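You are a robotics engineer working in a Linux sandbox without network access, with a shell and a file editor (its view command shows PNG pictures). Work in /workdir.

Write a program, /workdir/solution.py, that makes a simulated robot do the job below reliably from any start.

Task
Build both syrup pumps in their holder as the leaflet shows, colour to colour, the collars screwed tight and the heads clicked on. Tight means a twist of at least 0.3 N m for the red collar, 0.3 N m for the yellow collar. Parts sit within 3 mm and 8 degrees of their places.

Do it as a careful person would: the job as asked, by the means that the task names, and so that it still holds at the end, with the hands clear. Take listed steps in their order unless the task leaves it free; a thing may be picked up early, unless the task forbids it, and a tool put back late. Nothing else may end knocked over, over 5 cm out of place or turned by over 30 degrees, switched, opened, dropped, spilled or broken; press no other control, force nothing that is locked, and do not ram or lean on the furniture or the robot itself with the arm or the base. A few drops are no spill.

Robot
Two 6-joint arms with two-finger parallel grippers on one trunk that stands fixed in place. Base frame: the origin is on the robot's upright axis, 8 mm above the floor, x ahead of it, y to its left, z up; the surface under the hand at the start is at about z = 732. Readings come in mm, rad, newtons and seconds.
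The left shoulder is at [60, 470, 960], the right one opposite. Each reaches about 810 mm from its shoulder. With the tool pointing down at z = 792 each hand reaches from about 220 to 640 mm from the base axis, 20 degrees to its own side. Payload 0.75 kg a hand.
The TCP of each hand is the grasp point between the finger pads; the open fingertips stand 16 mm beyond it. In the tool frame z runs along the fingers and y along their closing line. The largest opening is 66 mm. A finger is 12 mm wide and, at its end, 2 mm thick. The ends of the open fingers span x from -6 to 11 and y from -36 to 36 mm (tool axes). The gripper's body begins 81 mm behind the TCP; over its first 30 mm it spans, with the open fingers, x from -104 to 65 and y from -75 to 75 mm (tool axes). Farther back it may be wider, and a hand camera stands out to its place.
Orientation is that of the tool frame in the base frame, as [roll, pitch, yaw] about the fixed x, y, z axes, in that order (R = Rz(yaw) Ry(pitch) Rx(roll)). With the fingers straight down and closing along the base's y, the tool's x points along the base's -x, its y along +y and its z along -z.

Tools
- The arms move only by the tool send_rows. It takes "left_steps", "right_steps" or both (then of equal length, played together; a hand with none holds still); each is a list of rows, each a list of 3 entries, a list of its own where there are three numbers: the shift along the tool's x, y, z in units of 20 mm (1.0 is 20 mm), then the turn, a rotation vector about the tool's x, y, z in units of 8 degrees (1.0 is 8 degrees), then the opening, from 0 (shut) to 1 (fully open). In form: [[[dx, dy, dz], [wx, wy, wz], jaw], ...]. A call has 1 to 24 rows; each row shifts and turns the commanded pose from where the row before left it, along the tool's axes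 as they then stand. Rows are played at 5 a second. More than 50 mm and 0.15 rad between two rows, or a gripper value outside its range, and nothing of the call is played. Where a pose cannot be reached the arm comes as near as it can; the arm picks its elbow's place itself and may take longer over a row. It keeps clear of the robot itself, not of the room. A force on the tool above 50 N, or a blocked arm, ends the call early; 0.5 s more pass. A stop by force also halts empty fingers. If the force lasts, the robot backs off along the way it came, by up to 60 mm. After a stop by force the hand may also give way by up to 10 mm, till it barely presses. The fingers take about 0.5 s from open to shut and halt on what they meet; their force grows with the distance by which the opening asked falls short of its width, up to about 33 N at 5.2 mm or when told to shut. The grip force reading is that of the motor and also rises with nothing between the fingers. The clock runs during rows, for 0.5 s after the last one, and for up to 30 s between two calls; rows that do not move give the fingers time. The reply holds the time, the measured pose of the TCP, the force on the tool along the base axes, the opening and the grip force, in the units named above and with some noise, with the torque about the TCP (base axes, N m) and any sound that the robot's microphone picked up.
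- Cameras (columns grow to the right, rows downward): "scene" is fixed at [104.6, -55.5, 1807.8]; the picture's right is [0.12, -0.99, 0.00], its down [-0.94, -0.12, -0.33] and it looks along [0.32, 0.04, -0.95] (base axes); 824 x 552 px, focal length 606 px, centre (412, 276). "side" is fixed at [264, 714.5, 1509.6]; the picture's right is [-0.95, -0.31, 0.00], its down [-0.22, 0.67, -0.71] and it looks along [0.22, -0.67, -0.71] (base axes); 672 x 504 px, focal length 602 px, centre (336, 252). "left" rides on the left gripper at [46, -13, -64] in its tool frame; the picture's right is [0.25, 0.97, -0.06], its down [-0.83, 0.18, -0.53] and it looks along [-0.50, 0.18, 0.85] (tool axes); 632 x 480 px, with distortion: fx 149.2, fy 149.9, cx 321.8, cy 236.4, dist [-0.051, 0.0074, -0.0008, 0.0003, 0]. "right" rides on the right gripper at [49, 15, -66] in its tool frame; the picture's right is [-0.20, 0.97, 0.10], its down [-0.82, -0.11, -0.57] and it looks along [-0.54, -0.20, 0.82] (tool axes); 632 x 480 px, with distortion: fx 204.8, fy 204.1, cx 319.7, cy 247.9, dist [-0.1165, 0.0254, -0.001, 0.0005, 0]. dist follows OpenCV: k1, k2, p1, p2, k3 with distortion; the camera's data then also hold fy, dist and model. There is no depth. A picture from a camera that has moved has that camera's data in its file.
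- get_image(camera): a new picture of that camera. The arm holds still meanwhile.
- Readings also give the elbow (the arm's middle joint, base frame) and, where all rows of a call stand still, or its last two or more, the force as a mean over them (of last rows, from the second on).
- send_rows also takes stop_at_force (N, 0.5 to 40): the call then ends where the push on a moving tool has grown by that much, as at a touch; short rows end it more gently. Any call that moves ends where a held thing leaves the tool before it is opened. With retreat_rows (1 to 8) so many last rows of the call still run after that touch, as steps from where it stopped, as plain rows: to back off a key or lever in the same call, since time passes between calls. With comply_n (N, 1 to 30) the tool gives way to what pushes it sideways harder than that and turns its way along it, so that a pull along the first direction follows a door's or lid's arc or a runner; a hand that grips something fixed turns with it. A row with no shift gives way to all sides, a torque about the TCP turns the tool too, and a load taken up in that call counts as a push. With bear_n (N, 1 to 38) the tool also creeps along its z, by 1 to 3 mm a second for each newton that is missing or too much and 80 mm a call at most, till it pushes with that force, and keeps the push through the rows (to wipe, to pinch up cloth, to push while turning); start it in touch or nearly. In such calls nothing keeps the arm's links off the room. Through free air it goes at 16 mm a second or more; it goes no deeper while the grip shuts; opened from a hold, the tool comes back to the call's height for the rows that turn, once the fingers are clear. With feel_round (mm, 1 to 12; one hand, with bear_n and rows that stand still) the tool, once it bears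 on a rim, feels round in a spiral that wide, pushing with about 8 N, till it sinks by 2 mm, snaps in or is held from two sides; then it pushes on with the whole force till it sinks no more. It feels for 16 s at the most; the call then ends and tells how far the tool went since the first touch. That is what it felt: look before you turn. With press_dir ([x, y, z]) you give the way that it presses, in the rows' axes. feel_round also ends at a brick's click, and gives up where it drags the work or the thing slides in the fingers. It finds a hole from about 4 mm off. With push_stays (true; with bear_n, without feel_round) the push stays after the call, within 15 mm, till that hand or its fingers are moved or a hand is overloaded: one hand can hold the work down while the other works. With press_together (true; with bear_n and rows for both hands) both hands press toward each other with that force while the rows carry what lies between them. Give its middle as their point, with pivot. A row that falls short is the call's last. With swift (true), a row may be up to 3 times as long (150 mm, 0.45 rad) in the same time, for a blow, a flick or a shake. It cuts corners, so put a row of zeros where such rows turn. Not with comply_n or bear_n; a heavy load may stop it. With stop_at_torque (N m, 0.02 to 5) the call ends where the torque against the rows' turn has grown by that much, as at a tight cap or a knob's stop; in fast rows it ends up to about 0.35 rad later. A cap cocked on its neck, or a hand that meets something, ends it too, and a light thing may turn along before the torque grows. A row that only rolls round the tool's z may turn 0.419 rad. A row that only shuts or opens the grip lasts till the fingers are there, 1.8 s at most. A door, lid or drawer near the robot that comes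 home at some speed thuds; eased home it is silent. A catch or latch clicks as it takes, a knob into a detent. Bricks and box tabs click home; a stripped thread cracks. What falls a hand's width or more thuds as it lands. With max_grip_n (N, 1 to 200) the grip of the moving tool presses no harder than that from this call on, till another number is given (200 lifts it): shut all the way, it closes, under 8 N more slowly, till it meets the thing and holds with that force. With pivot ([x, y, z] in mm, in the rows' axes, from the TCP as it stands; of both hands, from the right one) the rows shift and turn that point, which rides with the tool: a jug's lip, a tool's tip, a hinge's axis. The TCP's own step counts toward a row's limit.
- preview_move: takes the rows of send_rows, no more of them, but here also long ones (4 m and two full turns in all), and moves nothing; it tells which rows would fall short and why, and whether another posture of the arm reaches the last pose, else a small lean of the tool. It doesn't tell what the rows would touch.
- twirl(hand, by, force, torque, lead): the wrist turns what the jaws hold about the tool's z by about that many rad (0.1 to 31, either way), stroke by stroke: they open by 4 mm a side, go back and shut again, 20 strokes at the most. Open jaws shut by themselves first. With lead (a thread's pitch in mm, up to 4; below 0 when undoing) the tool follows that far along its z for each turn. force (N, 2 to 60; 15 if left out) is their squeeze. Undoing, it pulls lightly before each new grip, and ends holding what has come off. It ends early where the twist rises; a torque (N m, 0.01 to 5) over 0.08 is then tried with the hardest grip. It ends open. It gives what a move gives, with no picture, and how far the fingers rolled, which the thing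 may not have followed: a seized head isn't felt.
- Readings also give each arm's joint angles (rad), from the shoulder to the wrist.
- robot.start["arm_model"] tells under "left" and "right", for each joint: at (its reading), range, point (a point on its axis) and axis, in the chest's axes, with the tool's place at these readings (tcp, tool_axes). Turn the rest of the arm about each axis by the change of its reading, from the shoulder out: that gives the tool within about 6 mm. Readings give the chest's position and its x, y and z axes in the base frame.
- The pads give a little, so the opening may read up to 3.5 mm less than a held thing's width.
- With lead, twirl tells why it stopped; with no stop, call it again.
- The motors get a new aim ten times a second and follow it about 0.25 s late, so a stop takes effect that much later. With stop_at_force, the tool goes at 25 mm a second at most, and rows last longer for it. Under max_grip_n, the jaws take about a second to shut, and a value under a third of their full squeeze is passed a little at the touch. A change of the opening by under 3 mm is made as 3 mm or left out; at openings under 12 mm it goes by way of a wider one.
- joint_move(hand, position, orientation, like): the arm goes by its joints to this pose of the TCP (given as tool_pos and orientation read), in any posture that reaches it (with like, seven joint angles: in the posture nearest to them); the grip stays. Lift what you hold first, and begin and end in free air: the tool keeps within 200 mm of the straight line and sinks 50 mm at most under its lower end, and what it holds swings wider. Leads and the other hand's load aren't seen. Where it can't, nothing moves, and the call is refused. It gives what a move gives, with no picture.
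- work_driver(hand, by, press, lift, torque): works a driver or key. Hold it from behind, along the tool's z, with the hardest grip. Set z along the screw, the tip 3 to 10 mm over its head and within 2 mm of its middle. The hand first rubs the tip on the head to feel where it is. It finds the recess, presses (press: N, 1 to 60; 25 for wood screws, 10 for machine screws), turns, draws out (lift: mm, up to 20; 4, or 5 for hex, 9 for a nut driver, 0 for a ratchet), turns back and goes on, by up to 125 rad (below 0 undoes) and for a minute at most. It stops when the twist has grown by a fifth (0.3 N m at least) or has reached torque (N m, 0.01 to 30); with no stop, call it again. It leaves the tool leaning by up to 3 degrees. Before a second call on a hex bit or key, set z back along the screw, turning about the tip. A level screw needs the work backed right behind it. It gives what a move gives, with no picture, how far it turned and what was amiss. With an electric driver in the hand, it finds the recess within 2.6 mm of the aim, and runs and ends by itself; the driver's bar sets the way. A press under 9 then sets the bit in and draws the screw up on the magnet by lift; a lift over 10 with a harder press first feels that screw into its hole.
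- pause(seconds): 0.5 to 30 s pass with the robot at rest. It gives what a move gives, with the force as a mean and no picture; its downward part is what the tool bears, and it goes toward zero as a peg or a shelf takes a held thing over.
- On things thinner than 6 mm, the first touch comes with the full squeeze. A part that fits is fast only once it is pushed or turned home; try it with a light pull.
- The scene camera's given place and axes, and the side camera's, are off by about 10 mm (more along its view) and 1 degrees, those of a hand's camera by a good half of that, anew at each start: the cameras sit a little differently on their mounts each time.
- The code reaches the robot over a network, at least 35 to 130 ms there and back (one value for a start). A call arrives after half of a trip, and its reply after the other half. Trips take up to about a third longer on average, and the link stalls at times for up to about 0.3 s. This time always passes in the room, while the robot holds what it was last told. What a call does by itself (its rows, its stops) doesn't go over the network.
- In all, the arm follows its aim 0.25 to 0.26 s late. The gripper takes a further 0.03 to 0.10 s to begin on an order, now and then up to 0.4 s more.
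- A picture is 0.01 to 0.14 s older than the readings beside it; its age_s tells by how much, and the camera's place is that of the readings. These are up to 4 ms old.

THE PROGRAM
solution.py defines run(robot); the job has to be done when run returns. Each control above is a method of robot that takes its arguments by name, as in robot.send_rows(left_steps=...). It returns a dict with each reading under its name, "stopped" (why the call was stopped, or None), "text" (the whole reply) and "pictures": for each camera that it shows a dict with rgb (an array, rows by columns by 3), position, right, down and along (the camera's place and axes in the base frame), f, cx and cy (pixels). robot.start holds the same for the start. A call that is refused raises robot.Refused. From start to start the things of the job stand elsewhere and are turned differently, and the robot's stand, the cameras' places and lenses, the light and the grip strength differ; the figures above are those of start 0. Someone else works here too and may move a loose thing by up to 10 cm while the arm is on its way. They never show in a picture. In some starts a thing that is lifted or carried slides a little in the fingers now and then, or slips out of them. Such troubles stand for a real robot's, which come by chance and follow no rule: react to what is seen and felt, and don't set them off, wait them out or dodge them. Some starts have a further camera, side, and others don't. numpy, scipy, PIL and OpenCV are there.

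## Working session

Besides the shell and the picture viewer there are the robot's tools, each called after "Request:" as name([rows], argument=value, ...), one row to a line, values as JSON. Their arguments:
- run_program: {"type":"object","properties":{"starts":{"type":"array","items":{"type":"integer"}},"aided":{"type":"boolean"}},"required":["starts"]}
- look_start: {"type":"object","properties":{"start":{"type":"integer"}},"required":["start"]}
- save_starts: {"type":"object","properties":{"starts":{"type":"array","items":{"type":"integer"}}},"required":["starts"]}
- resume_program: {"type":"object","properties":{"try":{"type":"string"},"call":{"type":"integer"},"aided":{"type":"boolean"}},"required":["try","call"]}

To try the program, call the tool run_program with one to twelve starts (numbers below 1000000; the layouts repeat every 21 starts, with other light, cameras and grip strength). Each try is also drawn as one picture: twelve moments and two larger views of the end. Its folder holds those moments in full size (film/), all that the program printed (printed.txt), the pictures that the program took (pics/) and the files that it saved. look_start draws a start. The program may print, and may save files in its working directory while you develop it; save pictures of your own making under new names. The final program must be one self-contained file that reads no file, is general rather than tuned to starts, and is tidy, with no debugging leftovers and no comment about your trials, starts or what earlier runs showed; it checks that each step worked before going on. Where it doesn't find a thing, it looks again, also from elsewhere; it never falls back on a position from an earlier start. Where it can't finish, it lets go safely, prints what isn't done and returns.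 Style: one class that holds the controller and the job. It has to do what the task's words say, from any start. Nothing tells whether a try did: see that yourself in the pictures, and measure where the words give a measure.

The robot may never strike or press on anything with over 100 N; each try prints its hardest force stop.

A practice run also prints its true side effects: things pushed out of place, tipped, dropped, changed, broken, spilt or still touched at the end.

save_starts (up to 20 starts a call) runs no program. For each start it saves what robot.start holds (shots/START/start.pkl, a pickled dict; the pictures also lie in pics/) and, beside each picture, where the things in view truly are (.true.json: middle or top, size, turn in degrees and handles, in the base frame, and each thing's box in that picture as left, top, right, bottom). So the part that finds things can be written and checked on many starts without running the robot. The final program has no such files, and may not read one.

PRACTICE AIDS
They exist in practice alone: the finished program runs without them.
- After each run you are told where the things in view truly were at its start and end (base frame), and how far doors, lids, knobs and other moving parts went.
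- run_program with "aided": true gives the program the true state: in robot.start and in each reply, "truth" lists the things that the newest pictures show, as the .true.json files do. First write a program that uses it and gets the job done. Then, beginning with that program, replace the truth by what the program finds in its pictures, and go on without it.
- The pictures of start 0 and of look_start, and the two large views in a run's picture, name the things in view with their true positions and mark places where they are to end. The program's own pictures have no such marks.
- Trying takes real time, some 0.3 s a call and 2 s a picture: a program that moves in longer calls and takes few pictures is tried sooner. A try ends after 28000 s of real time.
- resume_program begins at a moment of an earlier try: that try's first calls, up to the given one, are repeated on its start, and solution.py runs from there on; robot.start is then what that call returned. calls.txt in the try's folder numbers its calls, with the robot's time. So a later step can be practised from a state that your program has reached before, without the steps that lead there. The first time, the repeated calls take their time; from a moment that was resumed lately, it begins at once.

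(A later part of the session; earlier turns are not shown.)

```bash
cd /workdir && cat src/30_vision.py src/55_look.py
```

```text
# ---------------------------------------------------------------- drawing and matching

FINE = 2                                                     # rays per pixel, each way
HUES = ('blue', 'red', 'yellow', 'wood', 'dark', 'pale', 'table')
TABLE, UNSEEN, EXPLAINED = 6, 7, 8                           # two indices, and a flag on one
OPPONENT = np.array([[1 / 3, 1 / 3, 1 / 3], [0.6, -0.6, 0], [0.3, 0.3, -0.6]])


def make_lens(picture):
    height, width = picture['rgb'].shape[:2]
    lens = Record(size=np.array([width, height]), dist=np.array(picture.get('dist', np.zeros(5))),
                  focal=np.array([picture['f'], picture.get('fy', picture['f'])]),
                  centre=np.array([picture['cx'], picture['cy']]) - 0.5)
    grid = np.stack(np.meshgrid(np.arange(width), np.arange(height)), -1).reshape(-1, 2)
    rays = unproject(lens, grid).reshape(height, width, 3).astype(F32)
    lens.rays = cv2.resize(rays, None, fx=FINE, fy=FINE)
    lens.widest = 1.1 * (rays[..., :2] ** 2).sum(-1).max()
    return lens


def given_pose(picture):
    """The camera pose that a picture's data state."""
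    left, _, right = np.linalg.svd(np.c_[picture['right'], picture['down'], picture['along']])
    pose = shift(picture['position'])
    pose[:3, :3] = left @ right
    return pose


def unproject(lens, pixels):
    flat = ((pixels - lens.centre) / lens.focal).reshape(-1, 1, 2)
    flat = cv2.undistortPointsIter(flat, np.eye(3), lens.dist, None, None, (1, 25, 0))[:, 0]
    return np.c_[flat, np.ones(len(flat))]


def project(lens, points):
    depth = np.maximum(points[..., 2], 0.01)
    x, y = points[..., 0] / depth, points[..., 1] / depth
    shrink = np.sqrt(lens.widest / np.maximum(x * x + y * y, lens.widest))
    x, y = x * shrink, y * shrink
    k1, k2, p1, p2, k3 = lens.dist
    r = x * x + y * y
    gain = 1 + r * (k1 + r * (k2 + r * k3))
    return np.stack([x * gain + 2 * p1 * x * y + p2 * (r + 2 * x * x),
                     y * gain + 2 * p2 * x * y + p1 * (r + 2 * y * y)],
                    -1) * lens.focal + lens.centre


def pixel_box(lens, points, margin):
    """The pixels that a convex set of points in the camera's frame can cover."""
    if points[:, 2].max() < 3:
        return np.zeros(2, int), np.zeros(2, int)
    pixels = project(lens, chords(points, 7) if np.ptp(points, axis=0).max()
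                     > 0.3 * points[:, 2].min() else points)
    return (np.clip(pixels.min(0) - margin, 0, lens.size).astype(int),
            np.clip(pixels.max(0) + margin + 1, 0, lens.size).astype(int))


def sample(image, pixels):
    return cv2.remap(image, pixels.astype(F32), None, cv2.INTER_LINEAR,
                     borderMode=cv2.BORDER_REPLICATE)


def ground_spots(lens, camera, stride):
    """Where the rays through a picture's pixels meet the plane of the table top."""
    rays = lens.rays[::stride * FINE, ::stride * FINE] @ camera[:3, :3].T
    return camera[:2, 3] + rays[..., :2] * camera[2, 3] / np.maximum(-rays[..., 2:], 1e-3)


def develop(rgb, lens, camera):
    """A picture in opponent colours at a standard brightness, and the table's colour in it."""
    few = rgb[::4, ::4].reshape(-1, 3) + 1.0
    on_table = (abs(ground_spots(lens, camera, 4) - (550, 0)) < (320, 600)).all(-1).ravel()
    few = few[on_table] if on_table.sum() > 100 else few
    few = few[few[:, 2] >= 0.5 * np.percentile(few[:, 2], 70)]
    blueness = few[:, 2] / few[:, 0]
    table = np.median(few[blueness >= np.percentile(blueness, 85) - 0.08], 0)
    gain = 95 / table.mean()
    return cv2.GaussianBlur(cv2.transform(rgb * F32(gain), OPPONENT), (0, 0), 0.6), table * gain


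def classify(image, table):
    """The index in HUES of each pixel, judged against the table's colour."""
    rgb = np.maximum(cv2.transform(image, inverse(OPPONENT * table)), 0)
    red, green, blue = cv2.split(np.log(rgb + 0.1))
    warm, pink, light = red - blue, red - green, (red + green + blue) / 3
    return np.argmax([warm < -0.17, (pink > 0.35) & (pink > 0.65 * warm),
                      (warm > 0.5) & (pink < 0.33 * warm), warm > 0.5,
                      light < np.where(warm > 0.04, -0.4, -0.7), warm > 0.12, warm <= 0.12],
                     0).astype(np.uint8)


def tint(image):
    """A picture with its shading played down: bright steel stands out only by its greyness."""
    light = image[..., :1] + 15
    return np.dstack([35 * np.log(light), 330 * image[..., 1:] / light])


def gradients(image):
    return np.dstack([cv2.Sobel(image, -1, 1, 0, scale=1 / 8),
                      cv2.Sobel(image, -1, 0, 1, scale=1 / 8)])


def cast_hull(solid, eye, rays, up):
    near = np.zeros(rays.shape[:2], F32)
    far, facing = near + np.inf, near.copy()
    for plane in solid.planes:
        slope, gap = rays @ plane[:3], -(eye @ plane[:3] + plane[3])
        depth = gap / slope
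        depth[~(depth > 0)] = np.inf
        if gap < 0:
            facing[depth > near] = plane[:3] @ up
            np.maximum(near, depth, out=near)
        else:
            np.minimum(far, depth, out=far)
    near[(near >= far) | (near == 0)] = np.inf
    return near, facing


def cast_sphere(solid, eye, rays, up):
    a, b = (rays * rays).sum(-1), rays @ eye
    depth = (-b - np.sqrt(b * b - a * (eye @ eye - solid.radius ** 2))) / a
    return np.where(depth > 0, depth, np.inf), (eye @ up + depth * (rays @ up)) / solid.radius


def cast_tube(solid, eye, rays, up):
    x, y, z = cv2.split(rays)
    flat = x * x + y * y + F32(1e-12)
    closest, miss = -(x * eye[0] + y * eye[1]) / flat, (x * eye[1] - y * eye[0]) ** 2 / flat

    def wall(radius, side):
        depth = closest + side * np.sqrt((F32(radius ** 2) - miss) / flat)
        height = eye[2] + depth * z
        return np.where((height >= solid.bottom) & (height <= solid.top) & (depth > 0),
                        depth, np.inf)

    near = wall(solid.radius, -1)
    facing = ((eye[0] + near * x) * up[0] + (eye[1] + near * y) * up[1]) / F32(solid.radius)
    if not solid.bottom <= eye[2] <= solid.top:
        level, side = (solid.top, 1) if eye[2] > solid.top else (solid.bottom, -1)
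        depth = (F32(level) - eye[2]) / z
        square = miss + flat * (depth - closest) ** 2
        hit = (square <= solid.radius ** 2) & (square >= solid.bore ** 2) & (depth > 0)
        near[hit], facing[hit] = depth[hit], side * up[2]
    if solid.bore:
        depth = wall(solid.bore, 1)
        hit = depth < near
        near[hit], facing[hit] = depth[hit], -1
    return near, facing


def shade(rgb, mask, brightness):
    """Darkens a part of a drawing as far as the picture shows it to lie in shadow."""
    def coarse(image):
        return cv2.resize(F32(image), brightness.shape[::-1], interpolation=cv2.INTER_AREA)

    inside = cv2.erode(coarse(mask), np.ones((3, 3)))
    seen, drawn = (cv2.GaussianBlur(inside * image, (0, 0), 7) + 0.1
                   for image in (brightness, coarse(rgb).mean(2)))
    rgb[mask] *= cv2.resize(np.clip(seen / drawn, 0.3, 1), mask.shape[::-1])[mask, None]


def draw(view, items, up, low, high):
    """Ray-casts items (model, pose from the camera, size, shaded) over a box of pixels."""
    rays = view.lens.rays[FINE * low[1]:FINE * high[1], FINE * low[0]:FINE * high[0]]
    depth = np.full(rays.shape[:2], np.inf, F32)
    owner = np.full(rays.shape[:2], -1, np.int8)
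    rgb = np.empty(rays.shape, F32)
    rgb[:] = TABLE_PAINT
    casters = {'hull': cast_hull, 'sphere': cast_sphere, 'tube': cast_tube}

    def window(points):
        start, end = (np.clip(pixel_box(view.lens, points, 2), low, high) - low) * FINE
        return np.s_[start[1]:end[1], start[0]:end[0]] if (end > start).all() else None

    for index, (shape, pose, size, _) in enumerate(items):
        if len(shape.solids) > 1 and window(apply(pose, size * shape.box)) is None:
            continue
        for solid in shape.solids:
            part = window(apply(pose, size * solid.points))
            if part is None:
                continue
            axes = pose[:3, :3] @ solid.pose[:3, :3]
            eye = -apply(pose, size * solid.pose[:3, 3]) @ axes / size
            with np.errstate(all='ignore'):
                near, facing = casters[solid.form](solid, eye.astype(F32),
                                                   cv2.transform(rays[part], axes.T / size),
                                                   (up @ axes).astype(F32))
            hit = near < depth[part]
            depth[part][hit], owner[part][hit] = near[hit], index
            rgb[part][hit] = np.outer(0.72 + 0.28 * facing[hit], F32(PAINT[solid.paint]))
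    for index in np.flatnonzero([shaded for *_, shaded in items]):
        shade(rgb, owner == index, view.images[0][low[1]:high[1], low[0]:high[0], 0])
    image = cv2.transform(cv2.resize(rgb, tuple(high - low), interpolation=cv2.INTER_AREA),
                          OPPONENT * view.table / TABLE_PAINT)
    image = cv2.GaussianBlur(image, (0, 0), 0.9)
    return Record(low=low, depth=depth, owner=owner, rgb=rgb, images=(image, tint(image)))


def outlines(lens, drawing, modes):
    """For the first items of a drawing, points on their unhidden edges (or None).

    An item's mode tells whether it is matched in the plain picture (0) or in the tinted one (1).
    """
    depth, owner, rgb = drawing.depth, drawing.owner, drawing.rgb
    height, width = depth.shape
    found = []
    for dy, dx in ((0, 1), (1, 0)):
        step = cv2.transform(cv2.absdiff(rgb[dy:, dx:], rgb[:height - dy, :width - dx]),
                             np.ones((1, 3)))
        y, x = np.nonzero(step > 25)
        behind = depth[y, x] > depth[y + dy, x + dx]
        shade = ((owner[y, x] == owner[y + dy, x + dx])
                 & (step[y, x] < 0.7 * (rgb[y, x] + rgb[y + dy, x + dx]).sum(1) / 2))
        found.append(np.c_[x + dx * behind, y + dy * behind, x + dx / 2, y + dy / 2, shade])
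    found = np.random.default_rng(0).permutation(np.vstack(found))
    found = found[((found[:, :2] > 6 * FINE)
                   & (found[:, :2] < np.array([width, height]) - 7 * FINE)).all(1)]
    columns, rows = found[:, :2].astype(int).T
    slopes = {mode: gradients(drawing.images[mode]) for mode in set(modes)}
    result = []
    for index, mode in enumerate(modes):
        mine = np.flatnonzero(owner[rows, columns] == index)
        x, y = columns[mine], rows[mine]
        free = np.ones(len(mine), bool)
        for dx, dy in itertools.product((-3 * FINE, 0, 3 * FINE), repeat=2):
            other = owner[y + dy, x + dx]
            free &= (other == index) | (depth[y + dy, x + dx] > depth[y, x] - 3)
        chosen = mine[free][:240]
        if len(chosen) < 16:
            result.append(None)
            continue
        pixels = (found[chosen, 2:4] + 0.5) / FINE - 0.5
        gx, gy = np.split(sample(slopes[mode], pixels[None])[0], 2, axis=1)
        angle = 0.5 * np.arctan2(2 * (gx * gy).sum(1), (gx * gx - gy * gy).sum(1))
        pixels = pixels + drawing.low
        result.append(Record(
            pixels=pixels, normals=np.c_[np.cos(angle), np.sin(angle)], slopes=np.c_[gx, gy],
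            points=unproject(lens, pixels) * depth[rows[chosen], columns[chosen], None],
            trust=1 - 0.75 * found[chosen, 4], length=free.sum() / FINE / 1.27, mode=mode))
    return result


def likely_shifts(image, outline, radius):
    """The few shifts at which an outline fits a picture best, each with its score."""
    spots = np.round(outline.pixels[:110]).astype(int)
    low, high = spots.min(0) - radius, spots.max(0) + radius + 1
    field = gradients(sample(image, np.dstack(np.meshgrid(*map(np.arange, low, high)))))
    field /= np.sqrt((field * field).sum(2, keepdims=True) + 16)
    strength = norm(outline.slopes[:110], axis=1) + 1e-6
    weights = np.minimum(strength, 12) * outline.trust[:110]
    span = 2 * radius + 1
    score = sum(field[y:y + span, x:x + span] @ (slope * weight) for (x, y), slope, weight
                in zip(spots - low - radius, outline.slopes, weights / weights.sum() / strength))
    y, x = np.nonzero((score >= cv2.dilate(score, np.ones((5, 5)))) & (score > 0.2))
    return [(np.array([x[k], y[k]]) - radius, score[y[k], x[k]])
            for k in np.argsort(-score[y, x])[:4]]


def agreeing_shifts(options, spread, worths):
    """Chooses at most one shift for each outline so that they suit their joint covariance."""
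    pairs = [(k, offset, worths[k] * (score - 0.2))
             for k, shifts in enumerate(options) for offset, score in shifts]
    best_total, best = 0, {}
    for seed in sorted(pairs, key=lambda pair: -pair[2])[:6]:
        mean, cover, chosen, total, left = np.zeros(len(spread)), spread, {}, 0, [seed]
        while left:
            gains = []
            for k, offset, worth in left:
                own = slice(2 * k, 2 * k + 2)
                distance = (offset - mean[own]) @ np.linalg.solve(cover[own, own],
                                                                  offset - mean[own])
                gains.append(worth - distance / 2 if distance < 20 else -1)
            if max(gains) <= 0:
                break
            k, offset, _ = left[np.argmax(gains)]
            own = slice(2 * k, 2 * k + 2)
            gain = cover[:, own] @ inverse(cover[own, own])
            mean, cover = mean + gain @ (offset - mean[own]), cover - gain @ cover[own]
            chosen[k], total = offset, total + max(gains)
            left = [pair for pair in pairs if pair[0] not in chosen]
        if total > best_total:
            best_total, best = total, chosen
    return best


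def edge_offsets(image, drawing, outline, offset, reach):
    """How far along its normal each drawn edge point is seen, and how alike it looks there."""
    half, steps = 5, int(2 * reach)
    along = outline.normals[:, None, ::-1] * (-1, 1)

    def profile(source, pixels, extent):
        line = (pixels[:, None] + (np.arange(-extent, extent + 2)[:, None] - 0.5) / 2
                * outline.normals[:, None])
        return np.diff(sum(sample(source, line + k * along) for k in (-1, 0, 1)), axis=1) / 1.5

    drawn = profile(drawing.images[outline.mode], outline.pixels - drawing.low, half)
    seen = np.lib.stride_tricks.sliding_window_view(
        profile(image, outline.pixels + offset, half + steps), 2 * half + 1, axis=1)
    taper = np.hanning(2 * half + 3)[1:-1].astype(F32) / (half + 1)
    energy = np.einsum('njc,j->n', drawn * drawn, taper)[:, None] + 1e-6
    alike = (np.einsum('njc,nkcj->nk', drawn * taper[:, None], seen)
             / np.sqrt(energy * (np.einsum('nkcj,j->nk', seen * seen, taper) + 4 + energy / 20)))
    before, here, after = alike[:, :-2], alike[:, 1:-1], alike[:, 2:]
    places = np.arange(1 - steps, steps)
    peaks = np.where((here >= before) & (here >= after), here, 0)
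    best = np.arange(len(alike)), np.argmax(peaks - 0.1 * (places / steps) ** 2, 1)
    fraction = (before - after)[best] / np.minimum(2 * (before + after - 2 * here)[best], -1e-6)
    quality = np.clip((peaks[best] - 0.4) / 0.4, 0, 1)
    return ((places[best[1]] + np.clip(fraction, -1, 1)) / 2 + outline.normals @ offset, quality,
            np.minimum(np.sqrt(energy[:, 0]) / 8, 1) * outline.trust)


def pixel_rates(lens, points, directions, origin):
    """How pixels move along directions as a thing shifts, turns and grows before the camera."""
    here = project(lens, points)
    rates = np.stack([((project(lens, points + 0.01 * axis) - here) * directions).sum(1) * 100
                      for axis in (X, Y, Z)], 1)
    return np.c_[rates, np.cross(points, rates), ((points - origin) * rates).sum(1)]



    # ------------------------------------------------------------ looking round

    def survey(self):
        """Calibrates both arms on the bold things, and finds everything on the table."""
        for arm in self.arms.values():
            self.take_command(arm)
        self.withdraw()
        views = [self.snap('scene')]
        self.map_table(views)
        self.search(views, [one for one in self.missing if one.colour or one.kind == 'rack'], 0.55)
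        for arm in self.arms.values():
            for x, y, z, heading, tilt in SURVEY:
                with suppress(RuntimeError):
                    self.travel(arm, shift(x, y * arm.side, z)
                                @ attitude(np.radians(heading * arm.side), np.radians(tilt)))
                views.append(self.snap(arm.hand))
            self.rest(arm)
            self.calibrate(views[-len(SURVEY):])
        for thing in list(self.things):
            self.forget(thing)
        self.map_table(views)
        self.search(views, list(self.missing))
        if not self.all_of('holder'):
            views += self.sweep(TABLE_SPOTS)
            self.search(views, list(self.missing))
        if not self.all_of('holder'):
            raise LookupError('the holder is not to be seen')
        self.read_labels(views)

    def read_labels(self, views):
        """Sees which pocket of the holder bears which colour."""
        holder = self.all_of('holder')[0]
        labels = apply(holder.pose, self.scale * np.array(
            [[(-29.7, side * y, z) for y in range(28, 73, 4) for z in (11, 18, 26)]
             for side in (1, -1)]))
        hues = np.hstack([self.hues_at(view, labels) % EXPLAINED for view in views])
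        holder.colour = max(COLOURS, key=lambda one: (hues == HUES.index(one)).sum(1) @ (1, -1))

    def vantage(self, arm, point, distances, slopes, liking=0, keep_off=None):
        """Takes a hand's camera to look at a point, if it can.

        The earlier distances and slopes of the line of sight are preferred; liking rates the
        headings.
        """
        mount = self.mounts[arm.hand].pose
        hands = turn(1, np.radians(np.arange(-8, 45, 10))) @ shift(-mount[:3, 3])
        hands = hands[project(self.lenses[arm.hand], (hands @ mount)[:, 2, :3])[:, 1] > 80]
        tools = np.array([shift(point) @ attitude(HEADINGS, np.radians(slope))
                          @ shift(PAD - distance * Z) @ hands[:, None]
                          for distance in distances for slope in slopes])
        ranks = np.indices(tools.shape[:3])
        merits = self.merits(arm, shift(-15 * Z) @ tools, 66, self.relief(), 15)
        merits += liking + 3 * (1 + tools[..., 2, 2]) - 0.25 * ranks[0] - 0.3 * ranks[1]
        for k in np.argsort(-merits.ravel())[:np.sum(merits > -9)]:
            tool = tools.reshape(-1, 4, 4)[k]
            if (keep_off is None or self.gap_to_other(arm, tool, keep_off) > 55
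                    and self.route(arm, tool) is not None):
                self.travel(arm, tool)
                return True
        return False

    def watch(self, arm, point, tools):
        """Brings the other hand to look on from the side while this one moves through poses."""
        heading = np.arctan2(*(tools[0][1::-1, 2] - tools[0][1::-1, 0]))
        ahead = 0.85 * (arm.held.kind == 'ball')             # from the side, a finger would hide it
        self.vantage(self.other(arm), point, (150, 190, 240, 300, 400), (60, 50, 38),
                     -2.5 * (abs(np.cos(HEADINGS - heading)) - ahead) ** 2, np.array(tools))

    def sweep(self, spots):
        """Fresh views of these spots on the table, from changing sides."""
        self.withdraw()
        views = [self.snap('scene')]
        for arm in self.arms.values():
            for k, spot in enumerate(spot for spot in spots if (spot[1] > 0) == (arm.side > 0)):
                if self.vantage(arm, np.r_[spot, 0], (270, 340), (15, 30, 45),
                                2 * np.cos(HEADINGS - 2.4 * k)):
                    views.append(self.snap(arm.hand))
                    self.absorb(views[-1], self.landmarks())
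            self.rest(arm)
        return views

    def look_for(self, thing):
        """Looks for a missing thing: where it was last, round there, then on the whole table."""
        (kind, colour), last, views = self.steps()[0], thing.pose[:2, 3], []
        thing.sought += 1
        over_barrel = (thing.kind == kind and kind in DROPPED_IN
                       and norm(last - self.mouth(colour)[:2]) < 20)
        if over_barrel and self.is_inside(kind, colour, *self.arms.values()):
            self.count_in(thing, colour)
        elif last.any():
            views += self.sweep(last + 70 * turn(2, HEADINGS[::7])[:, :2, 0])
            self.search(views, list(self.missing))
        for spots in (TABLE_SPOTS, TABLE_SPOTS[::-1] + 60):
            if thing in self.missing:
                views += self.sweep(spots + 30 * (1 - thing.sought))
                for one in self.loose_parts() + self.all_of('rack'):
                    self.forget(one)
                self.search(views, list(self.missing))
        if over_barrel and thing in self.missing:
            print(f'The {kind} was let go over the {colour} barrel and lies nowhere else.')
            self.count_in(thing, colour)

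    def doubted(self):
        """Loose things that the cameras have failed to show where they were."""
        return [thing for thing in self.loose_parts() + self.all_of('rack') if thing.doubt > 1]

    def look(self, thing, *arms, slides=()):
        """Updates the state from these hands' cameras; tells how well they show the thing.

        The thing is given more and more slack, but a looser fit has to be clearly the better one.
        """
        views = [self.snap(arm.hand) for arm in arms]
        for view in views:
            view.shaded = thing if thing.arm or thing.pump else None
            for outline in self.absorb(view, [one for one in self.landmarks() if one is not thing]):
                if outline.length > 30:
                    gone = outline.score < SEEN and self.likeness(view, outline) < 0.25
                    outline.thing.doubt = outline.thing.doubt + 1 if gone else 0
        start, before, fits = self.remember(), thing.pose, []

        def fit(pose, slack):
            self.recall(start)
            thing.pose = pose
            self.slacken(thing, slack)
            score = self.confirm(thing, views)
            fits.append(Record(score=score, pose=thing.pose, state=self.remember(),
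                               rank=max(score, SEEN) - 0.13 * np.sqrt(slack)))
            return score > 0.65 and norm((thing.pose - pose)[:3] * (20, 20, 20, 1)) < 1 + slack

        if not any(fit(before, slack) for slack in (0.4, 1.5, 4)) and slides:
            for slide in slides:
                fit(slide @ before, 4)
            for _ in range(2):
                fit(max(fits, key=lambda one: one.score).pose, 4)
        best = max(fits, key=lambda one: one.rank)
        self.recall(best.state)
        return best.score

    def slacken(self, thing, slack):
        """Lets a thing have moved by about slack, in the ways that are open to it."""
        self.loosen([thing], 0, (0, 0, 0.05 * slack * (PARTS[thing.kind].period > 10)),
                    self.pose_of(thing))
        if thing.arm:
            self.loosen([thing], slack * np.array([1, 0.3, 1]),
                        slack * np.array([0.008, 0.04, 0.008]), self.tool(thing.arm) @ shift(PAD))
        elif abs(thing.pose[2, 2]) < 0.9:
            self.loosen([thing], slack * np.array([1, 1, 0.5]), 0.02 * slack)
        else:
            self.loosen([thing], slack * np.array([1, 1, 1 if thing.pump else 0.1]),
                        slack * np.array([0.005, 0.005, 0.02]))

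    def check_held(self, arm):
        """Sees from both hands how the held thing sits in the fingers."""
        if not self.grips(arm):
            raise RuntimeError(f'the {arm.held.kind} is not between the fingers')
        slides = () if arm.held.kind in DROPPED_IN else SLIDES
        if self.look(arm.held, self.other(arm), arm, slides=slides) < SEEN:
            raise RuntimeError(f'the {arm.held.kind} has shifted in the fingers')
```

```bash
cd /workdir && cat src/40_estimate.py dev/harness.py
```

```text
class PumpBuilder:
    """The controller and the job."""

    def __init__(self, robot):
        self.robot = robot
        self.clicked = False                                 # the held head has snapped on
        self.knocks = 0                                      # moves that ended against something
        self.mishaps = []                                    # the tool poses at setbacks
        self.scale = 1.0                                     # the parts' size against the models
        self.cover = np.array([[0.05 ** 2]])                 # covariance of the scale and the nodes
        self.nodes = []
        # A thing is either known or missing.  arm: what holds it.  pump: what it is fitted to.
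        # doubt: how many views in a row lacked it.  sought: how often it was looked for in vain.
        self.things = []
        self.missing = [
            self.add_node(np.eye(4), np.zeros(6), kind=kind,
                          colour=colour if looks.hue is None or kind == 'holder' else None,
                          arm=None, pump=None, doubt=0, sought=0)
            for kind, looks in LOOKS.items()
            for colour in COLOURS[:1 if kind in ('holder', 'leaflet') else 2]]
        self.table = None
        self.lenses = {}
        self.mounts = {}
        self.stand = self.add_node(shift(-TABLE_HEIGHT * Z), [0, 0, 9, 0, 0, 0])
        self.arms = {hand: self.make_arm(hand) for hand in SHOULDERS}
        self.take_readings(robot.start)
        for name in ('scene', *SHOULDERS):
            picture = (robot.start['pictures'].get(name)
                       or robot.get_image(camera=name)['pictures'][name])
            self.lenses[name] = make_lens(picture)
            if name in self.arms:
                pose, spread = inverse(self.arms[name].read) @ given_pose(picture), (5, 0.01)
            else:
                pose, spread = given_pose(picture), (11, 0.018)
            self.mounts[name] = self.add_node(pose, np.repeat(spread, 3), given=pose)

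    def make_arm(self, hand):
        errors = [self.add_node(np.eye(4), np.r_[[5 if k == 0 else 0.6] * 3,
                                                 0.003 + 0.04 * np.eye(3)[axis]])
                  for k, (_, axis) in enumerate(JOINTS)]
        return Record(hand=hand, side=np.sign(SHOULDERS[hand][1]), errors=errors,
                      command=None, aim=None, trim=np.zeros(6), way=np.zeros(6),
                      held=None, grip=None, opening=66)

    def take_readings(self, reply):
        self.reply = reply
        for hand, arm in self.arms.items():
            if arm.held and arm.held.kind == 'head':
                self.clicked |= 'snap' in reply['text'].partition('heard')[2]
            arm.read = shift(reply[f'{hand}_tool_pos'])
            arm.read[:3, :3] = Rotation.from_euler('xyz', reply[f'{hand}_orientation']).as_matrix()
            angles = np.delete(reply[f'{hand}_joint angles'], 2)
            angles[[0, 3, 5]] *= -arm.side
            arm.joints = sharpened(angles, inverse(shift(SHOULDERS[hand])) @ arm.read, 150)
            arm.width = reply[f'{hand}_grip_width']
            arm.force = np.array(reply[f'{hand}_contact_force'])
            arm.torque = np.array(reply[f'{hand}_wrist_torque'])

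    # ------------------------------------------------------------ the filter

    def add_node(self, pose, spread, **fields):
        """A pose that the filter estimates; its error is a twist in its own frame."""
        count = len(self.cover)
        self.cover = np.pad(self.cover, (0, 6))
        node = Record(slot=slice(count, count + 6), pose=pose, **fields)
        self.cover[node.slot, node.slot] = np.diag(np.square(spread))
        self.nodes.append(node)
        return node

    def put(self, thing, pose, shifts, turns):
        """Starts a thing's estimate afresh."""
        thing.pose = pose
        self.cover[thing.slot] = self.cover[:, thing.slot] = 0
        self.loosen([thing], shifts, turns)

    def loosen(self, things, shifts, turns, about=None):
        """Lets things have moved as one, about the first one's foot or in the frame given."""
        about = shift(self.pose_of(things[0])[:3, 3]) if about is None else about
        carry = np.zeros((len(self.cover), 6))
        for thing in things:
            carry[thing.slot] = adjoint(inverse(self.pose_of(thing)) @ about)
        spread = np.r_[np.broadcast_to(shifts, 3), np.broadcast_to(turns, 3)]
        self.cover += carry * spread ** 2 @ carry.T

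    def remember(self):
        return self.scale, self.cover.copy(), [node.pose for node in self.nodes]

    def recall(self, state):
        self.scale, self.cover = state[0], state[1].copy()
        for node, pose in zip(self.nodes, state[2]):
            node.pose = pose

    def follow(self, links):
        """The pose at the end of a chain of fixed poses and nodes, and its rates by the state."""
        pose, rates = np.eye(4), np.zeros((6, len(self.cover)))
        for link in links:
            if isinstance(link, Record):
                pose = pose @ link.pose
                rates[:, link.slot] = adjoint(pose)
            else:
                pose = pose @ link
        return pose, rates

    def arm_chain(self, arm, joints=None):
        if arm is None:
            return []
        links = [self.stand, shift(SHOULDERS[arm.hand])]
        for (offset, axis), error, angle in zip(JOINTS, arm.errors,
                                                arm.joints if joints is None else joints):
            links += [offset, error, turn(axis, angle)]
        return links + [FLANGE]

    def tool(self, arm, joints=None):
        """Where the tool truly is at these joint readings, or at the present ones."""
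        return self.follow(self.arm_chain(arm, joints))[0]

    def pose_of(self, thing):
        return thing.pose if thing.arm is None else self.tool(thing.arm) @ thing.pose

    def hand_over(self, thing, arm):
        """From now on the thing rides with this arm, or with none."""
        pose, rates = self.follow(self.arm_chain(thing.arm) + [thing])
        parent, parent_rates = self.follow(self.arm_chain(arm))
        change = np.eye(len(self.cover))
        change[thing.slot] = adjoint(inverse(pose)) @ (rates - parent_rates)
        self.cover = change @ self.cover @ change.T
        if thing.arm:
            thing.arm.held = None
        thing.pose, thing.arm = inverse(parent) @ pose, arm
        if arm:
            arm.held = thing

    def nudge(self, step):
        self.scale *= 1 + step[0]
        for node in self.nodes:
            node.pose = node.pose @ twist(step[node.slot])

    # ------------------------------------------------------------ looking

    def snap(self, camera):
        picture = self.robot.get_image(camera=camera)['pictures'][camera]
        if camera in self.arms:
            tool = given_pose(picture) @ inverse(self.mounts[camera].given)
            self.arms[camera].joints = sharpened(self.arms[camera].joints,
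                                                 inverse(shift(SHOULDERS[camera])) @ tool, 1500)
        view = Record(camera=camera, lens=self.lenses[camera], shaded=None,
                      joints={hand: arm.joints for hand, arm in self.arms.items()},
                      widths={hand: arm.width for hand, arm in self.arms.items()})
        image, view.table = develop(picture['rgb'], view.lens, self.camera_pose(view))
        view.images, view.hues = (image, tint(image)), classify(image, view.table)
        return view

    def camera_pose(self, view):
        return self.follow(self.camera_chain(view))[0]

    def camera_chain(self, view):
        arm = self.arms.get(view.camera)
        carrier = self.arm_chain(arm, view.joints[arm.hand]) if arm else [self.stand]
        return carrier + [self.mounts[view.camera]]

    def hand_pieces(self, arm, width):
        """(kind, side, pose in the tool's frame) of the pieces of a hand."""
        return [(kind, side, shift(side * width / 2 * Y))
                for kind in ('finger', 'knuckle') for side in (1, -1)] + [
            ('palm', None, np.eye(4)), ('camera', None, shift(self.mounts[arm.hand].pose[:3, 3]))]

    def robot_pieces(self, view):
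        pieces = []
        for hand, arm in self.arms.items():
            links = link_poses(view.joints[hand])
            listed = self.hand_pieces(arm, view.widths[hand])
            listed.append(('forearm', None, inverse(links[-1]) @ links[2]))
            pieces += [Record(slot=(hand, kind, side), kind=kind, colour=side, pose=pose, arm=arm)
                       for kind, side, pose in listed[:4 if hand == view.camera else None]]
        return pieces

    def sight(self, view, wanted, whole=False):
        """Draws what a view should show; gives the drawing and the wanted things' outlines."""
        camera, camera_rates = self.follow(self.camera_chain(view))
        to_camera = inverse(camera)
        carriers = {hand: self.follow(self.arm_chain(arm, view.joints[hand]))
                    for hand, arm in self.arms.items()}
        others = [thing for thing in self.things + self.robot_pieces(view)
                  if all(thing.slot != one.slot for one in wanted)]
        items = [(model(thing.kind, thing.colour),
                  to_camera @ (carriers[thing.arm.hand][0] if thing.arm else np.eye(4))
                  @ thing.pose, self.size_of(thing), thing is view.shaded)
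                 for thing in wanted + others]
        boxes = np.array([pixel_box(view.lens, apply(pose, size * shape.box), 10)
                          for shape, pose, size, _ in items[:len(wanted)]]
                         + [((0, 0), view.lens.size * whole)])
        boxes = boxes[(boxes[:, 1] - boxes[:, 0]).min(1) > 14]
        if not len(boxes):
            return None, []
        drawing = draw(view, items, camera[2, :3], boxes[:, 0].min(0), boxes[:, 1].max(0))
        seen = []
        modes = [int(thing.kind == 'spring') for thing in wanted]
        for index, outline in enumerate(outlines(view.lens, drawing, modes)):
            if outline is None or outline.length < 14:
                continue
            thing = wanted[index]
            carrier, rates = carriers[thing.arm.hand] if thing.arm else self.follow([])
            if isinstance(thing.slot, slice):
                rates = rates + self.follow([carrier, thing])[1]
            grows = np.eye(1, len(self.cover)) * (thing.kind in SCALED)
            outline.rates = np.r_[adjoint(to_camera) @ (rates - camera_rates), grows]
            outline.play = np.zeros((7, 12))
            for k, (hand, arm) in enumerate(self.arms.items()):
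                share = (thing.arm is arm) - (view.camera == hand)
                outline.play[:6, 6 * k:6 * k + 6] = (adjoint(to_camera @ carriers[hand][0])
                                                     * ARM_PLAY * share)
            outline.thing, outline.index, outline.origin = thing, index, items[index][1][:3, 3]
            outline.drawing = drawing
            outline.zoom = view.lens.focal[0] / outline.points[:, 2].mean()
            seen.append(outline)
        return drawing, seen

    def size_of(self, thing):
        return self.scale if thing.kind in SCALED else getattr(thing, 'size', 1)

    def expected_spread(self, seen):
        rates = np.vstack([outline.rates for outline in seen])
        play = np.vstack([outline.play for outline in seen])
        return rates, rates @ self.cover @ rates.T + play @ play.T

    def coarse_shifts(self, view, seen):
        """The shift of each outline in the picture, as far as they agree with each other."""
        rates = block_diag(*[pixel_rates(view.lens, np.tile(outline.points.mean(0), (2, 1)),
                                         np.eye(2), outline.origin) for outline in seen])
        spread = rates @ self.expected_spread(seen)[1] @ rates.T
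        widths = np.sqrt(np.diag(spread).reshape(-1, 2).max(1))
        spread += np.diag(np.repeat(1 + np.minimum(0.2 * widths, 2), 2) ** 2)
        options = [likely_shifts(view.images[outline.mode], outline, int(min(3 * width + 4, 64)))
                   for outline, width in zip(seen, widths)]
        return agreeing_shifts(options, spread,
                               [np.clip(outline.length / 4, 15, 40) for outline in seen])

    def absorb(self, view, wanted):
        """Fits the state to a view.  Gives the outlines in sight, each with its score (0 to 1)."""
        drawing, seen = self.sight(view, wanted)
        shifts = self.coarse_shifts(view, seen) if seen else {}
        results = {outline.index: outline for outline in seen}
        for outline in seen:
            outline.score = 0
        offsets = {seen[k].index: offset for k, offset in shifts.items()}
        total, shrink = np.zeros(len(self.cover)), 0
        for reach in (4, 3, 3, 2.5, 2.5, 2.5):
            seen = [outline for outline in seen if outline.index in offsets]
            if not seen:
                self.nudge(-total)
                return list(results.values())
            for outline in seen:
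                outline.offsets, outline.quality, outline.strength = edge_offsets(
                    view.images[outline.mode], drawing, outline, offsets[outline.index],
                    reach * np.clip(outline.zoom, 1, 3 if reach > 3 else 1.5))
                outline.guess = outline.normals @ offsets[outline.index]
                results[outline.index] = outline
            estimate, shrink, moved = self.fit_edges(view, seen, total)
            self.nudge(estimate - total)
            total = estimate
            if moved < 1.2:
                break
            offsets = {outline.index: np.zeros(2) for outline in seen}
            drawing, seen = self.sight(view, wanted)
        self.cover -= (shrink + shrink.T) / 2
        matched = [outline for outline in results.values() if outline.score]
        unmatched = [outline.thing for outline in results.values() if not outline.score]
        if matched and unmatched and reach < 4:
            return matched + self.absorb(view, unmatched)
        return list(results.values())

    def fit_edges(self, view, seen, total):
        """One robust Kalman step: the state's change, its covariance's, and the pixels moved."""
        rates, spread = self.expected_spread(seen)
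        so_far = (rates @ total).reshape(-1, 7)
        for outline in seen:
            outward = ((outline.pixels - outline.pixels.mean(0)) * outline.normals).sum(1)
            outline.rows = pixel_rates(view.lens, outline.points, outline.normals, outline.origin)
            outline.noise = np.hypot(0.45, 0.35 * outline.zoom)
            outline.biases = outline.noise * np.c_[0.35 * outline.normals, 0.6 * np.sign(outward)]
            outline.misfit = outline.offsets - outline.guess
        for softness in (4, 2.5, 1.6, 1.3):
            blocks, pulls = [], []
            for outline, done in zip(seen, so_far):
                weights = (outline.quality * outline.strength / outline.noise ** 2
                           / (1 + (outline.misfit / softness / outline.noise) ** 2) ** 2
                           * min(outline.length / 4, 60) / len(outline.pixels))
                if softness < 2:
                    weights = weights * np.clip((outline.score - 0.2) / 0.25, 0, 1) ** 2
                weighted = outline.biases.T * weights
                outline.unbias = outline.biases @ np.linalg.solve(
                    weighted @ outline.biases + np.eye(3), weighted)
                weighted = (outline.rows - outline.unbias @ outline.rows).T * weights
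                blocks.append(weighted @ outline.rows)
                pulls.append(weighted @ (outline.offsets + outline.rows @ done))
            information = block_diag(*blocks)
            blend = inverse(np.eye(len(spread)) + information @ spread)
            pull = blend @ np.concatenate(pulls)
            moved = 0
            for outline, change in zip(seen, (spread @ pull).reshape(-1, 7) - so_far):
                left = outline.offsets - outline.rows @ change
                outline.misfit = left - outline.unbias @ left
                outline.score = np.average(
                    outline.quality * np.exp(-0.5 * (left / (2 * outline.noise)) ** 2),
                    weights=outline.strength)
                moved = max(moved, np.percentile(abs(outline.rows @ change), 90))
        gain = self.cover @ rates.T
        return gain @ pull, gain @ blend @ information @ gain.T, moved

"""dev wrapper: logging, checkpoints, truth"""
import os; os.environ['OPENBLAS_NUM_THREADS']='1'
import sys,pickle,time,re,json,traceback; sys.path[:0]=['/workdir/dev','/workdir/tmp']
from off import *
cv2.setNumThreads(1)
class Proxy:
    def __init__(s,r,n=0): s.r=r; s.n=n; s.start=r.start; s.Refused=r.Refused; s.truth=r.start.get('truth') or []; s.rgb=None; s.known=[]
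    def __getattr__(s,name):
        f=getattr(s.r,name)
        def g(**kw):
            s.n+=1; out=f(**kw)
            if name=='get_image': s.truth=out.get('truth') or []; s.rgb=out['pictures'][kw['camera']]['rgb']; s.known=s.truth+s.known[:150]
            else:
                if out.get('stopped'): print(f'  [{s.n}] STOP',out['stopped'])
                ex=[l for l in out['text'].split('\n') if not re.match(r'(left|right)(_| joints allow)|time_s|chest|stops so far|stopped in',l) and l.strip()]
                ex=[l for l in ex if not re.match(r'\d+ rows? (was |were )?played\.?$|Done\.?$',l)]
                if ex and s.verbose: print(f'  [{s.n}]',' | '.join(ex)[:400])
            return out
        return g
    verbose=True
def dump(b,path,**extra):
    d={k:v for k,v in b.__dict__.items() if k not in('robot','lenses','reply','views')}
    pickle.dump((d,{k:Record(**{a:x for a,x in vars(l).items() if a!='rays'}) for k,l in b.lenses.items()},extra),open(path,'wb'))
class Lax(pickle.Unpickler):
    def find_class(s,m,n): return type('Old',(),{'__new__':lambda c,*a:0}) if n=='Part' else super().find_class(m,n)
def load(p): return Lax(open(p,'rb')).load()
def restore(cls,path,robot=None):
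    d,L,extra=load(path); b=cls.__new__(cls); b.__dict__.update(d); b.robot=robot; b.views=[]
    b.lenses={k:make_lens(dict(rgb=np.zeros((l.size[1],l.size[0])),dist=l.dist,f=l.focal[0],fy=l.focal[1],cx=l.centre[0]+.5,cy=l.centre[1]+.5)) for k,l in L.items()}
    for t in b.things+b.missing: vars(t).setdefault('doubt',0); vars(t).setdefault('sought',0)
    vars(b).setdefault('knocks',0); vars(b).setdefault('mishaps',[])
    return b,extra
class Dev(PumpBuilder):
    def checkpoint(s,tag=''):
        dump(s,f'ck_{s.robot.n}.pkl'); s.say('CHECKPOINT',tag)
    def snap(s,camera):
        v=super().snap(camera); v.n=s.robot.n; os.makedirs('v',exist_ok=True)
        cv2.imwrite(f'v/{v.n}.jpg',s.robot.rgb[...,::-1],[cv2.IMWRITE_JPEG_QUALITY,97,cv2.IMWRITE_JPEG_SAMPLING_FACTOR,cv2.IMWRITE_JPEG_SAMPLING_FACTOR_444])
        dump(s,f'v/{v.n}.pkl',camera=camera,joints=v.joints,widths=v.widths); return v
    def centre(s,t):
        m=model(t.kind,t.colour); return apply(s.pose_of(t),m.middle*s.scale)-s.stand.pose[:3,3]
    def err(s,t):
        c=s.centre(t); T=[x for x in s.robot.truth if t.kind in x['name']]
        return (min(T,key=lambda x:norm(x['centre']-c)),c) if T else (None,c)
    def tr(s,t):
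        x,c=s.err(t); P=s.pose_of(t)
        out=f"{t.kind} at {P[:3,3].round(1)} ax {np.degrees(np.arcsin(P[:2,2])).round(1)}"+(f' yaw {np.degrees(yaw_of(P)):.0f}' if t.kind in('head','bottle') else '')
        return out+(f" ERR {(x['centre']-c).round(1)}"+(f" tyaw {x['yaw']}" if t.kind in('head','bottle') else '') if x else '')
    def say(s,*a): print(f'[{s.robot.n} {s.reply["time_s"]:.0f}s]',*a)
    def look(s,t,*arms,**k):
        s.tries=[]; before=t.pose; r=super().look(t,*arms,**k); d=untwist(inverse(before)@t.pose)
        s.say(f'  look{len(arms)} {r:.2f}',np.round(s.tries,2).tolist(),s.tr(t),f'moved {norm(d[:3]):.1f} {np.degrees(norm(d[3:])):.1f}'); return r
    tries=[]
    def confirm(s,*a):
        r=super().confirm(*a); s.tries.append(r); return r
    def find(s,t,V,nd):
        s.tries=[]; r=super().find(t,V,nd)
        if len(V)>1: s.robot.truth=list(s.robot.known); s.say(f'find {r:.2f}',s.tr(t) if r else t.kind+' MISSING')
        return r
    def plan(s,t,c,direct=True):
        t0=time.time(); r=super().plan(t,c,direct); s.say('plan',t.kind,c,f'{r.merit:.1f}',r.arm.hand,f'tilt {np.degrees(np.arccos(-r.tool[2,2])):.0f} g{r.grip.level}',None if r.stopover is None else untwist(r.stopover),f'{time.time()-t0:.1f}s'); return r
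    def plan_push(s,t):
        t0=time.time(); r=super().plan_push(t); s.say('!! PUSH',s.tr(t),f'{r.merit:.1f}',*((r.arm.hand,r.way.round(2),r.tool[:3,2].round(2)) if r.merit>-np.inf else ()),f'{time.time()-t0:.1f}s'); return r
    def set_jaws(s,a,o,**k):
        super().set_jaws(a,o,**k)
        if o==0: s.say('  grip',a.width,s.reply[a.hand+'_grasp_force'])
    def settle(s,a,T,point=PAD,**k):
        n=s.robot.n; e0=apply(s.tool(a),point)-apply(T,point); super().settle(a,T,point,**k); s.say('  settle',e0.round(1),'->',(apply(s.tool(a),point)-apply(T,point)).round(1),s.robot.n-n)
    trace=None
    drops={}; drop_at=None
    def bring(s,a,*x,**k):
        if s.drops.get(a.held.kind): s.drop_at=s.drops[a.held.kind].pop(0)
        return super().bring(a,*x,**k)
    def play(s,a,path,*x,**k):
        if s.drop_at is not None and a.held and len(path)>5:
            f=s.drop_at; s.drop_at=None; super().play(a,path[:max(1,int(f*len(path)))]); s.say('!! DROP',s.tr(a.held))
            w=a.opening; a.opening=min(a.width+14,66); super().play(a,[a.aim]); a.opening=w; super().play(a,[a.aim])
            s.take_command(a); raise RuntimeError('the held thing left the tool (test)')
        try: super().play(a,path,*x,**k)
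        finally:
            if s.trace is not None: s.trace.append((s.tool(a)[2,3],a.force[2]))
    def lower(s,a,end,*x,**k):
        s.trace=[]; r=super().lower(a,end,*x,**k); s.say('  lower',*[f'{z-end[2,3]:.1f}/{f:.0f}N' for z,f in s.trace],'xy',(s.tool(a)-end)[:2,3].round(1)); s.trace=None; return r
    def press(s,a,*x):
        s.trace=[]; z0=s.tool(a)[2,3]; r=super().press(a,*x); s.say('  press',*[f'{z-z0:.1f}/{f:.0f}N' for z,f in s.trace]); s.trace=None; return r
    def stroke(s,a,c,T,span,tw):
        n=len(tw); r=super().stroke(a,c,T,span,tw); s.say('  stroke',a.hand,f'{np.degrees(r):.0f}',*[int(100*x) for x in tw[n:]],'w',a.width,'off',(s.tool(a)-s.tool(a,a.aim))[:3,3].round(1)); return r
    def vantage(s,a,*x):
        r=super().vantage(a,*x)
        if not r: s.say('  no vantage',a.hand)
        return r
    def is_inside(s,k,c,*arms):
        r=super().is_inside(k,c,*arms); s.say('PEEK' if r else '!! PEEK',k,c,r); return r
    resumed=False
    def survey(s):
        if not s.resumed: super().survey(); s.say('scale',round(s.scale,3),s.all_of('holder')[0].colour)
    def upset(s,t,idx):
        R=s.relief([t]); picks=s.picks(t,t.pose,R); opts=[]; rest=s.resting_poses(t)[idx]
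        for spot in {tuple(p[:3,3]) for p in s.stopovers(t,R) if p[2,2]>.9}:
            for yaw in HEADINGS[::3]:
                pose=shift(spot)@turn(2,yaw)@rest
                opts+=[(h+s.place_merits(t,th),g,pose) for g,h,th in zip(GRIPS[t.kind],picks,s.picks(t,pose,R))]
        m,g,pose=max(opts,key=lambda o:o[0].max()); s.say('!! UPSET',t.colour,idx,m.max())
        if m.max()==-np.inf: return
        a,*gr=np.unravel_index(m.argmax(),m.shape); a=list(s.arms.values())[a]
        s.pick(a,t,g,s.grasps(t,g,t.pose)[tuple(gr)]); s.set_down(a,pose); s.say('!! NOW',t.pose[2,:3].round(2),'wanted',pose[2,:3].round(2))
        if t in s.things: s.forget(t)
        s.look_for(t); s.say('!! FOUND',t in s.things,t.pose[2,:3].round(2))
    def attempt(s,k,c,n):
        if 'fitted' in s.drops:
            for kk,cc in s.drops.pop('fitted'):
                if kk=='bottle': s.choose(kk,cc).pump=cc
                else: t=[x for x in s.missing if x.kind==kk][0]; s.count_in(t,cc); s.loosen([t],1,.01)
            return
        for idx in s.drops.pop(f'upset {k} {c}',[]):
            try: s.upset(s.choose(k,c),idx)
            except RuntimeError as e: print('!! upset failed',e); s.recover()
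        s.checkpoint(f'{k} {c} {n}'); super().attempt(k,c,n)
    def look_for(s,t):
        s.say('!! look_for',t.kind,t.pose[:3,3].round()); super().look_for(t)
def main(robot,cls=Dev):
    import resource
    out=sys.stdout; sys.stdout=open('log.txt','w',buffering=1); st=os.getcwd().split('start')[-1]
    try:
        if robot.start['time_s']>1 and st in json.load(open('/workdir/dev/resume.json')):
            path=json.load(open('/workdir/dev/resume.json'))[st]; b,_=restore(cls,path,Proxy(robot,int(path.split('_')[-1][:-4]))); b.resumed=True; b.take_readings(robot.start)
        else: b=cls(Proxy(robot)); b.drops=json.load(open('/workdir/dev/inject.json')).get(st,{})
        b.build()
    except Exception: traceback.print_exc(file=sys.stdout)
    u=resource.getrusage(0); print('END cpu',round(u.ru_utime),'MB',u.ru_maxrss//1000); sys.stdout=out
def load_view(run,n,cls=None):
    b,e=restore(cls or PumpBuilder,f'{run}/v/{n}.pkl'); return b,view_of(b,run,n)
def view_of(b,run,n):
    e=load(f'{run}/v/{n}.pkl')[2]; rgb=np.ascontiguousarray(cv2.imread(f'{run}/v/{n}.jpg')[...,::-1]); v=Record(lens=b.lenses[e['camera']],rgb=rgb,n=n,shaded=None,**e)
    v.image,v.table=develop(rgb,v.lens,b.camera_pose(v)); v.hues=classify(v.image,v.table); v.images=(v.image,tint(v.image)); return v
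```

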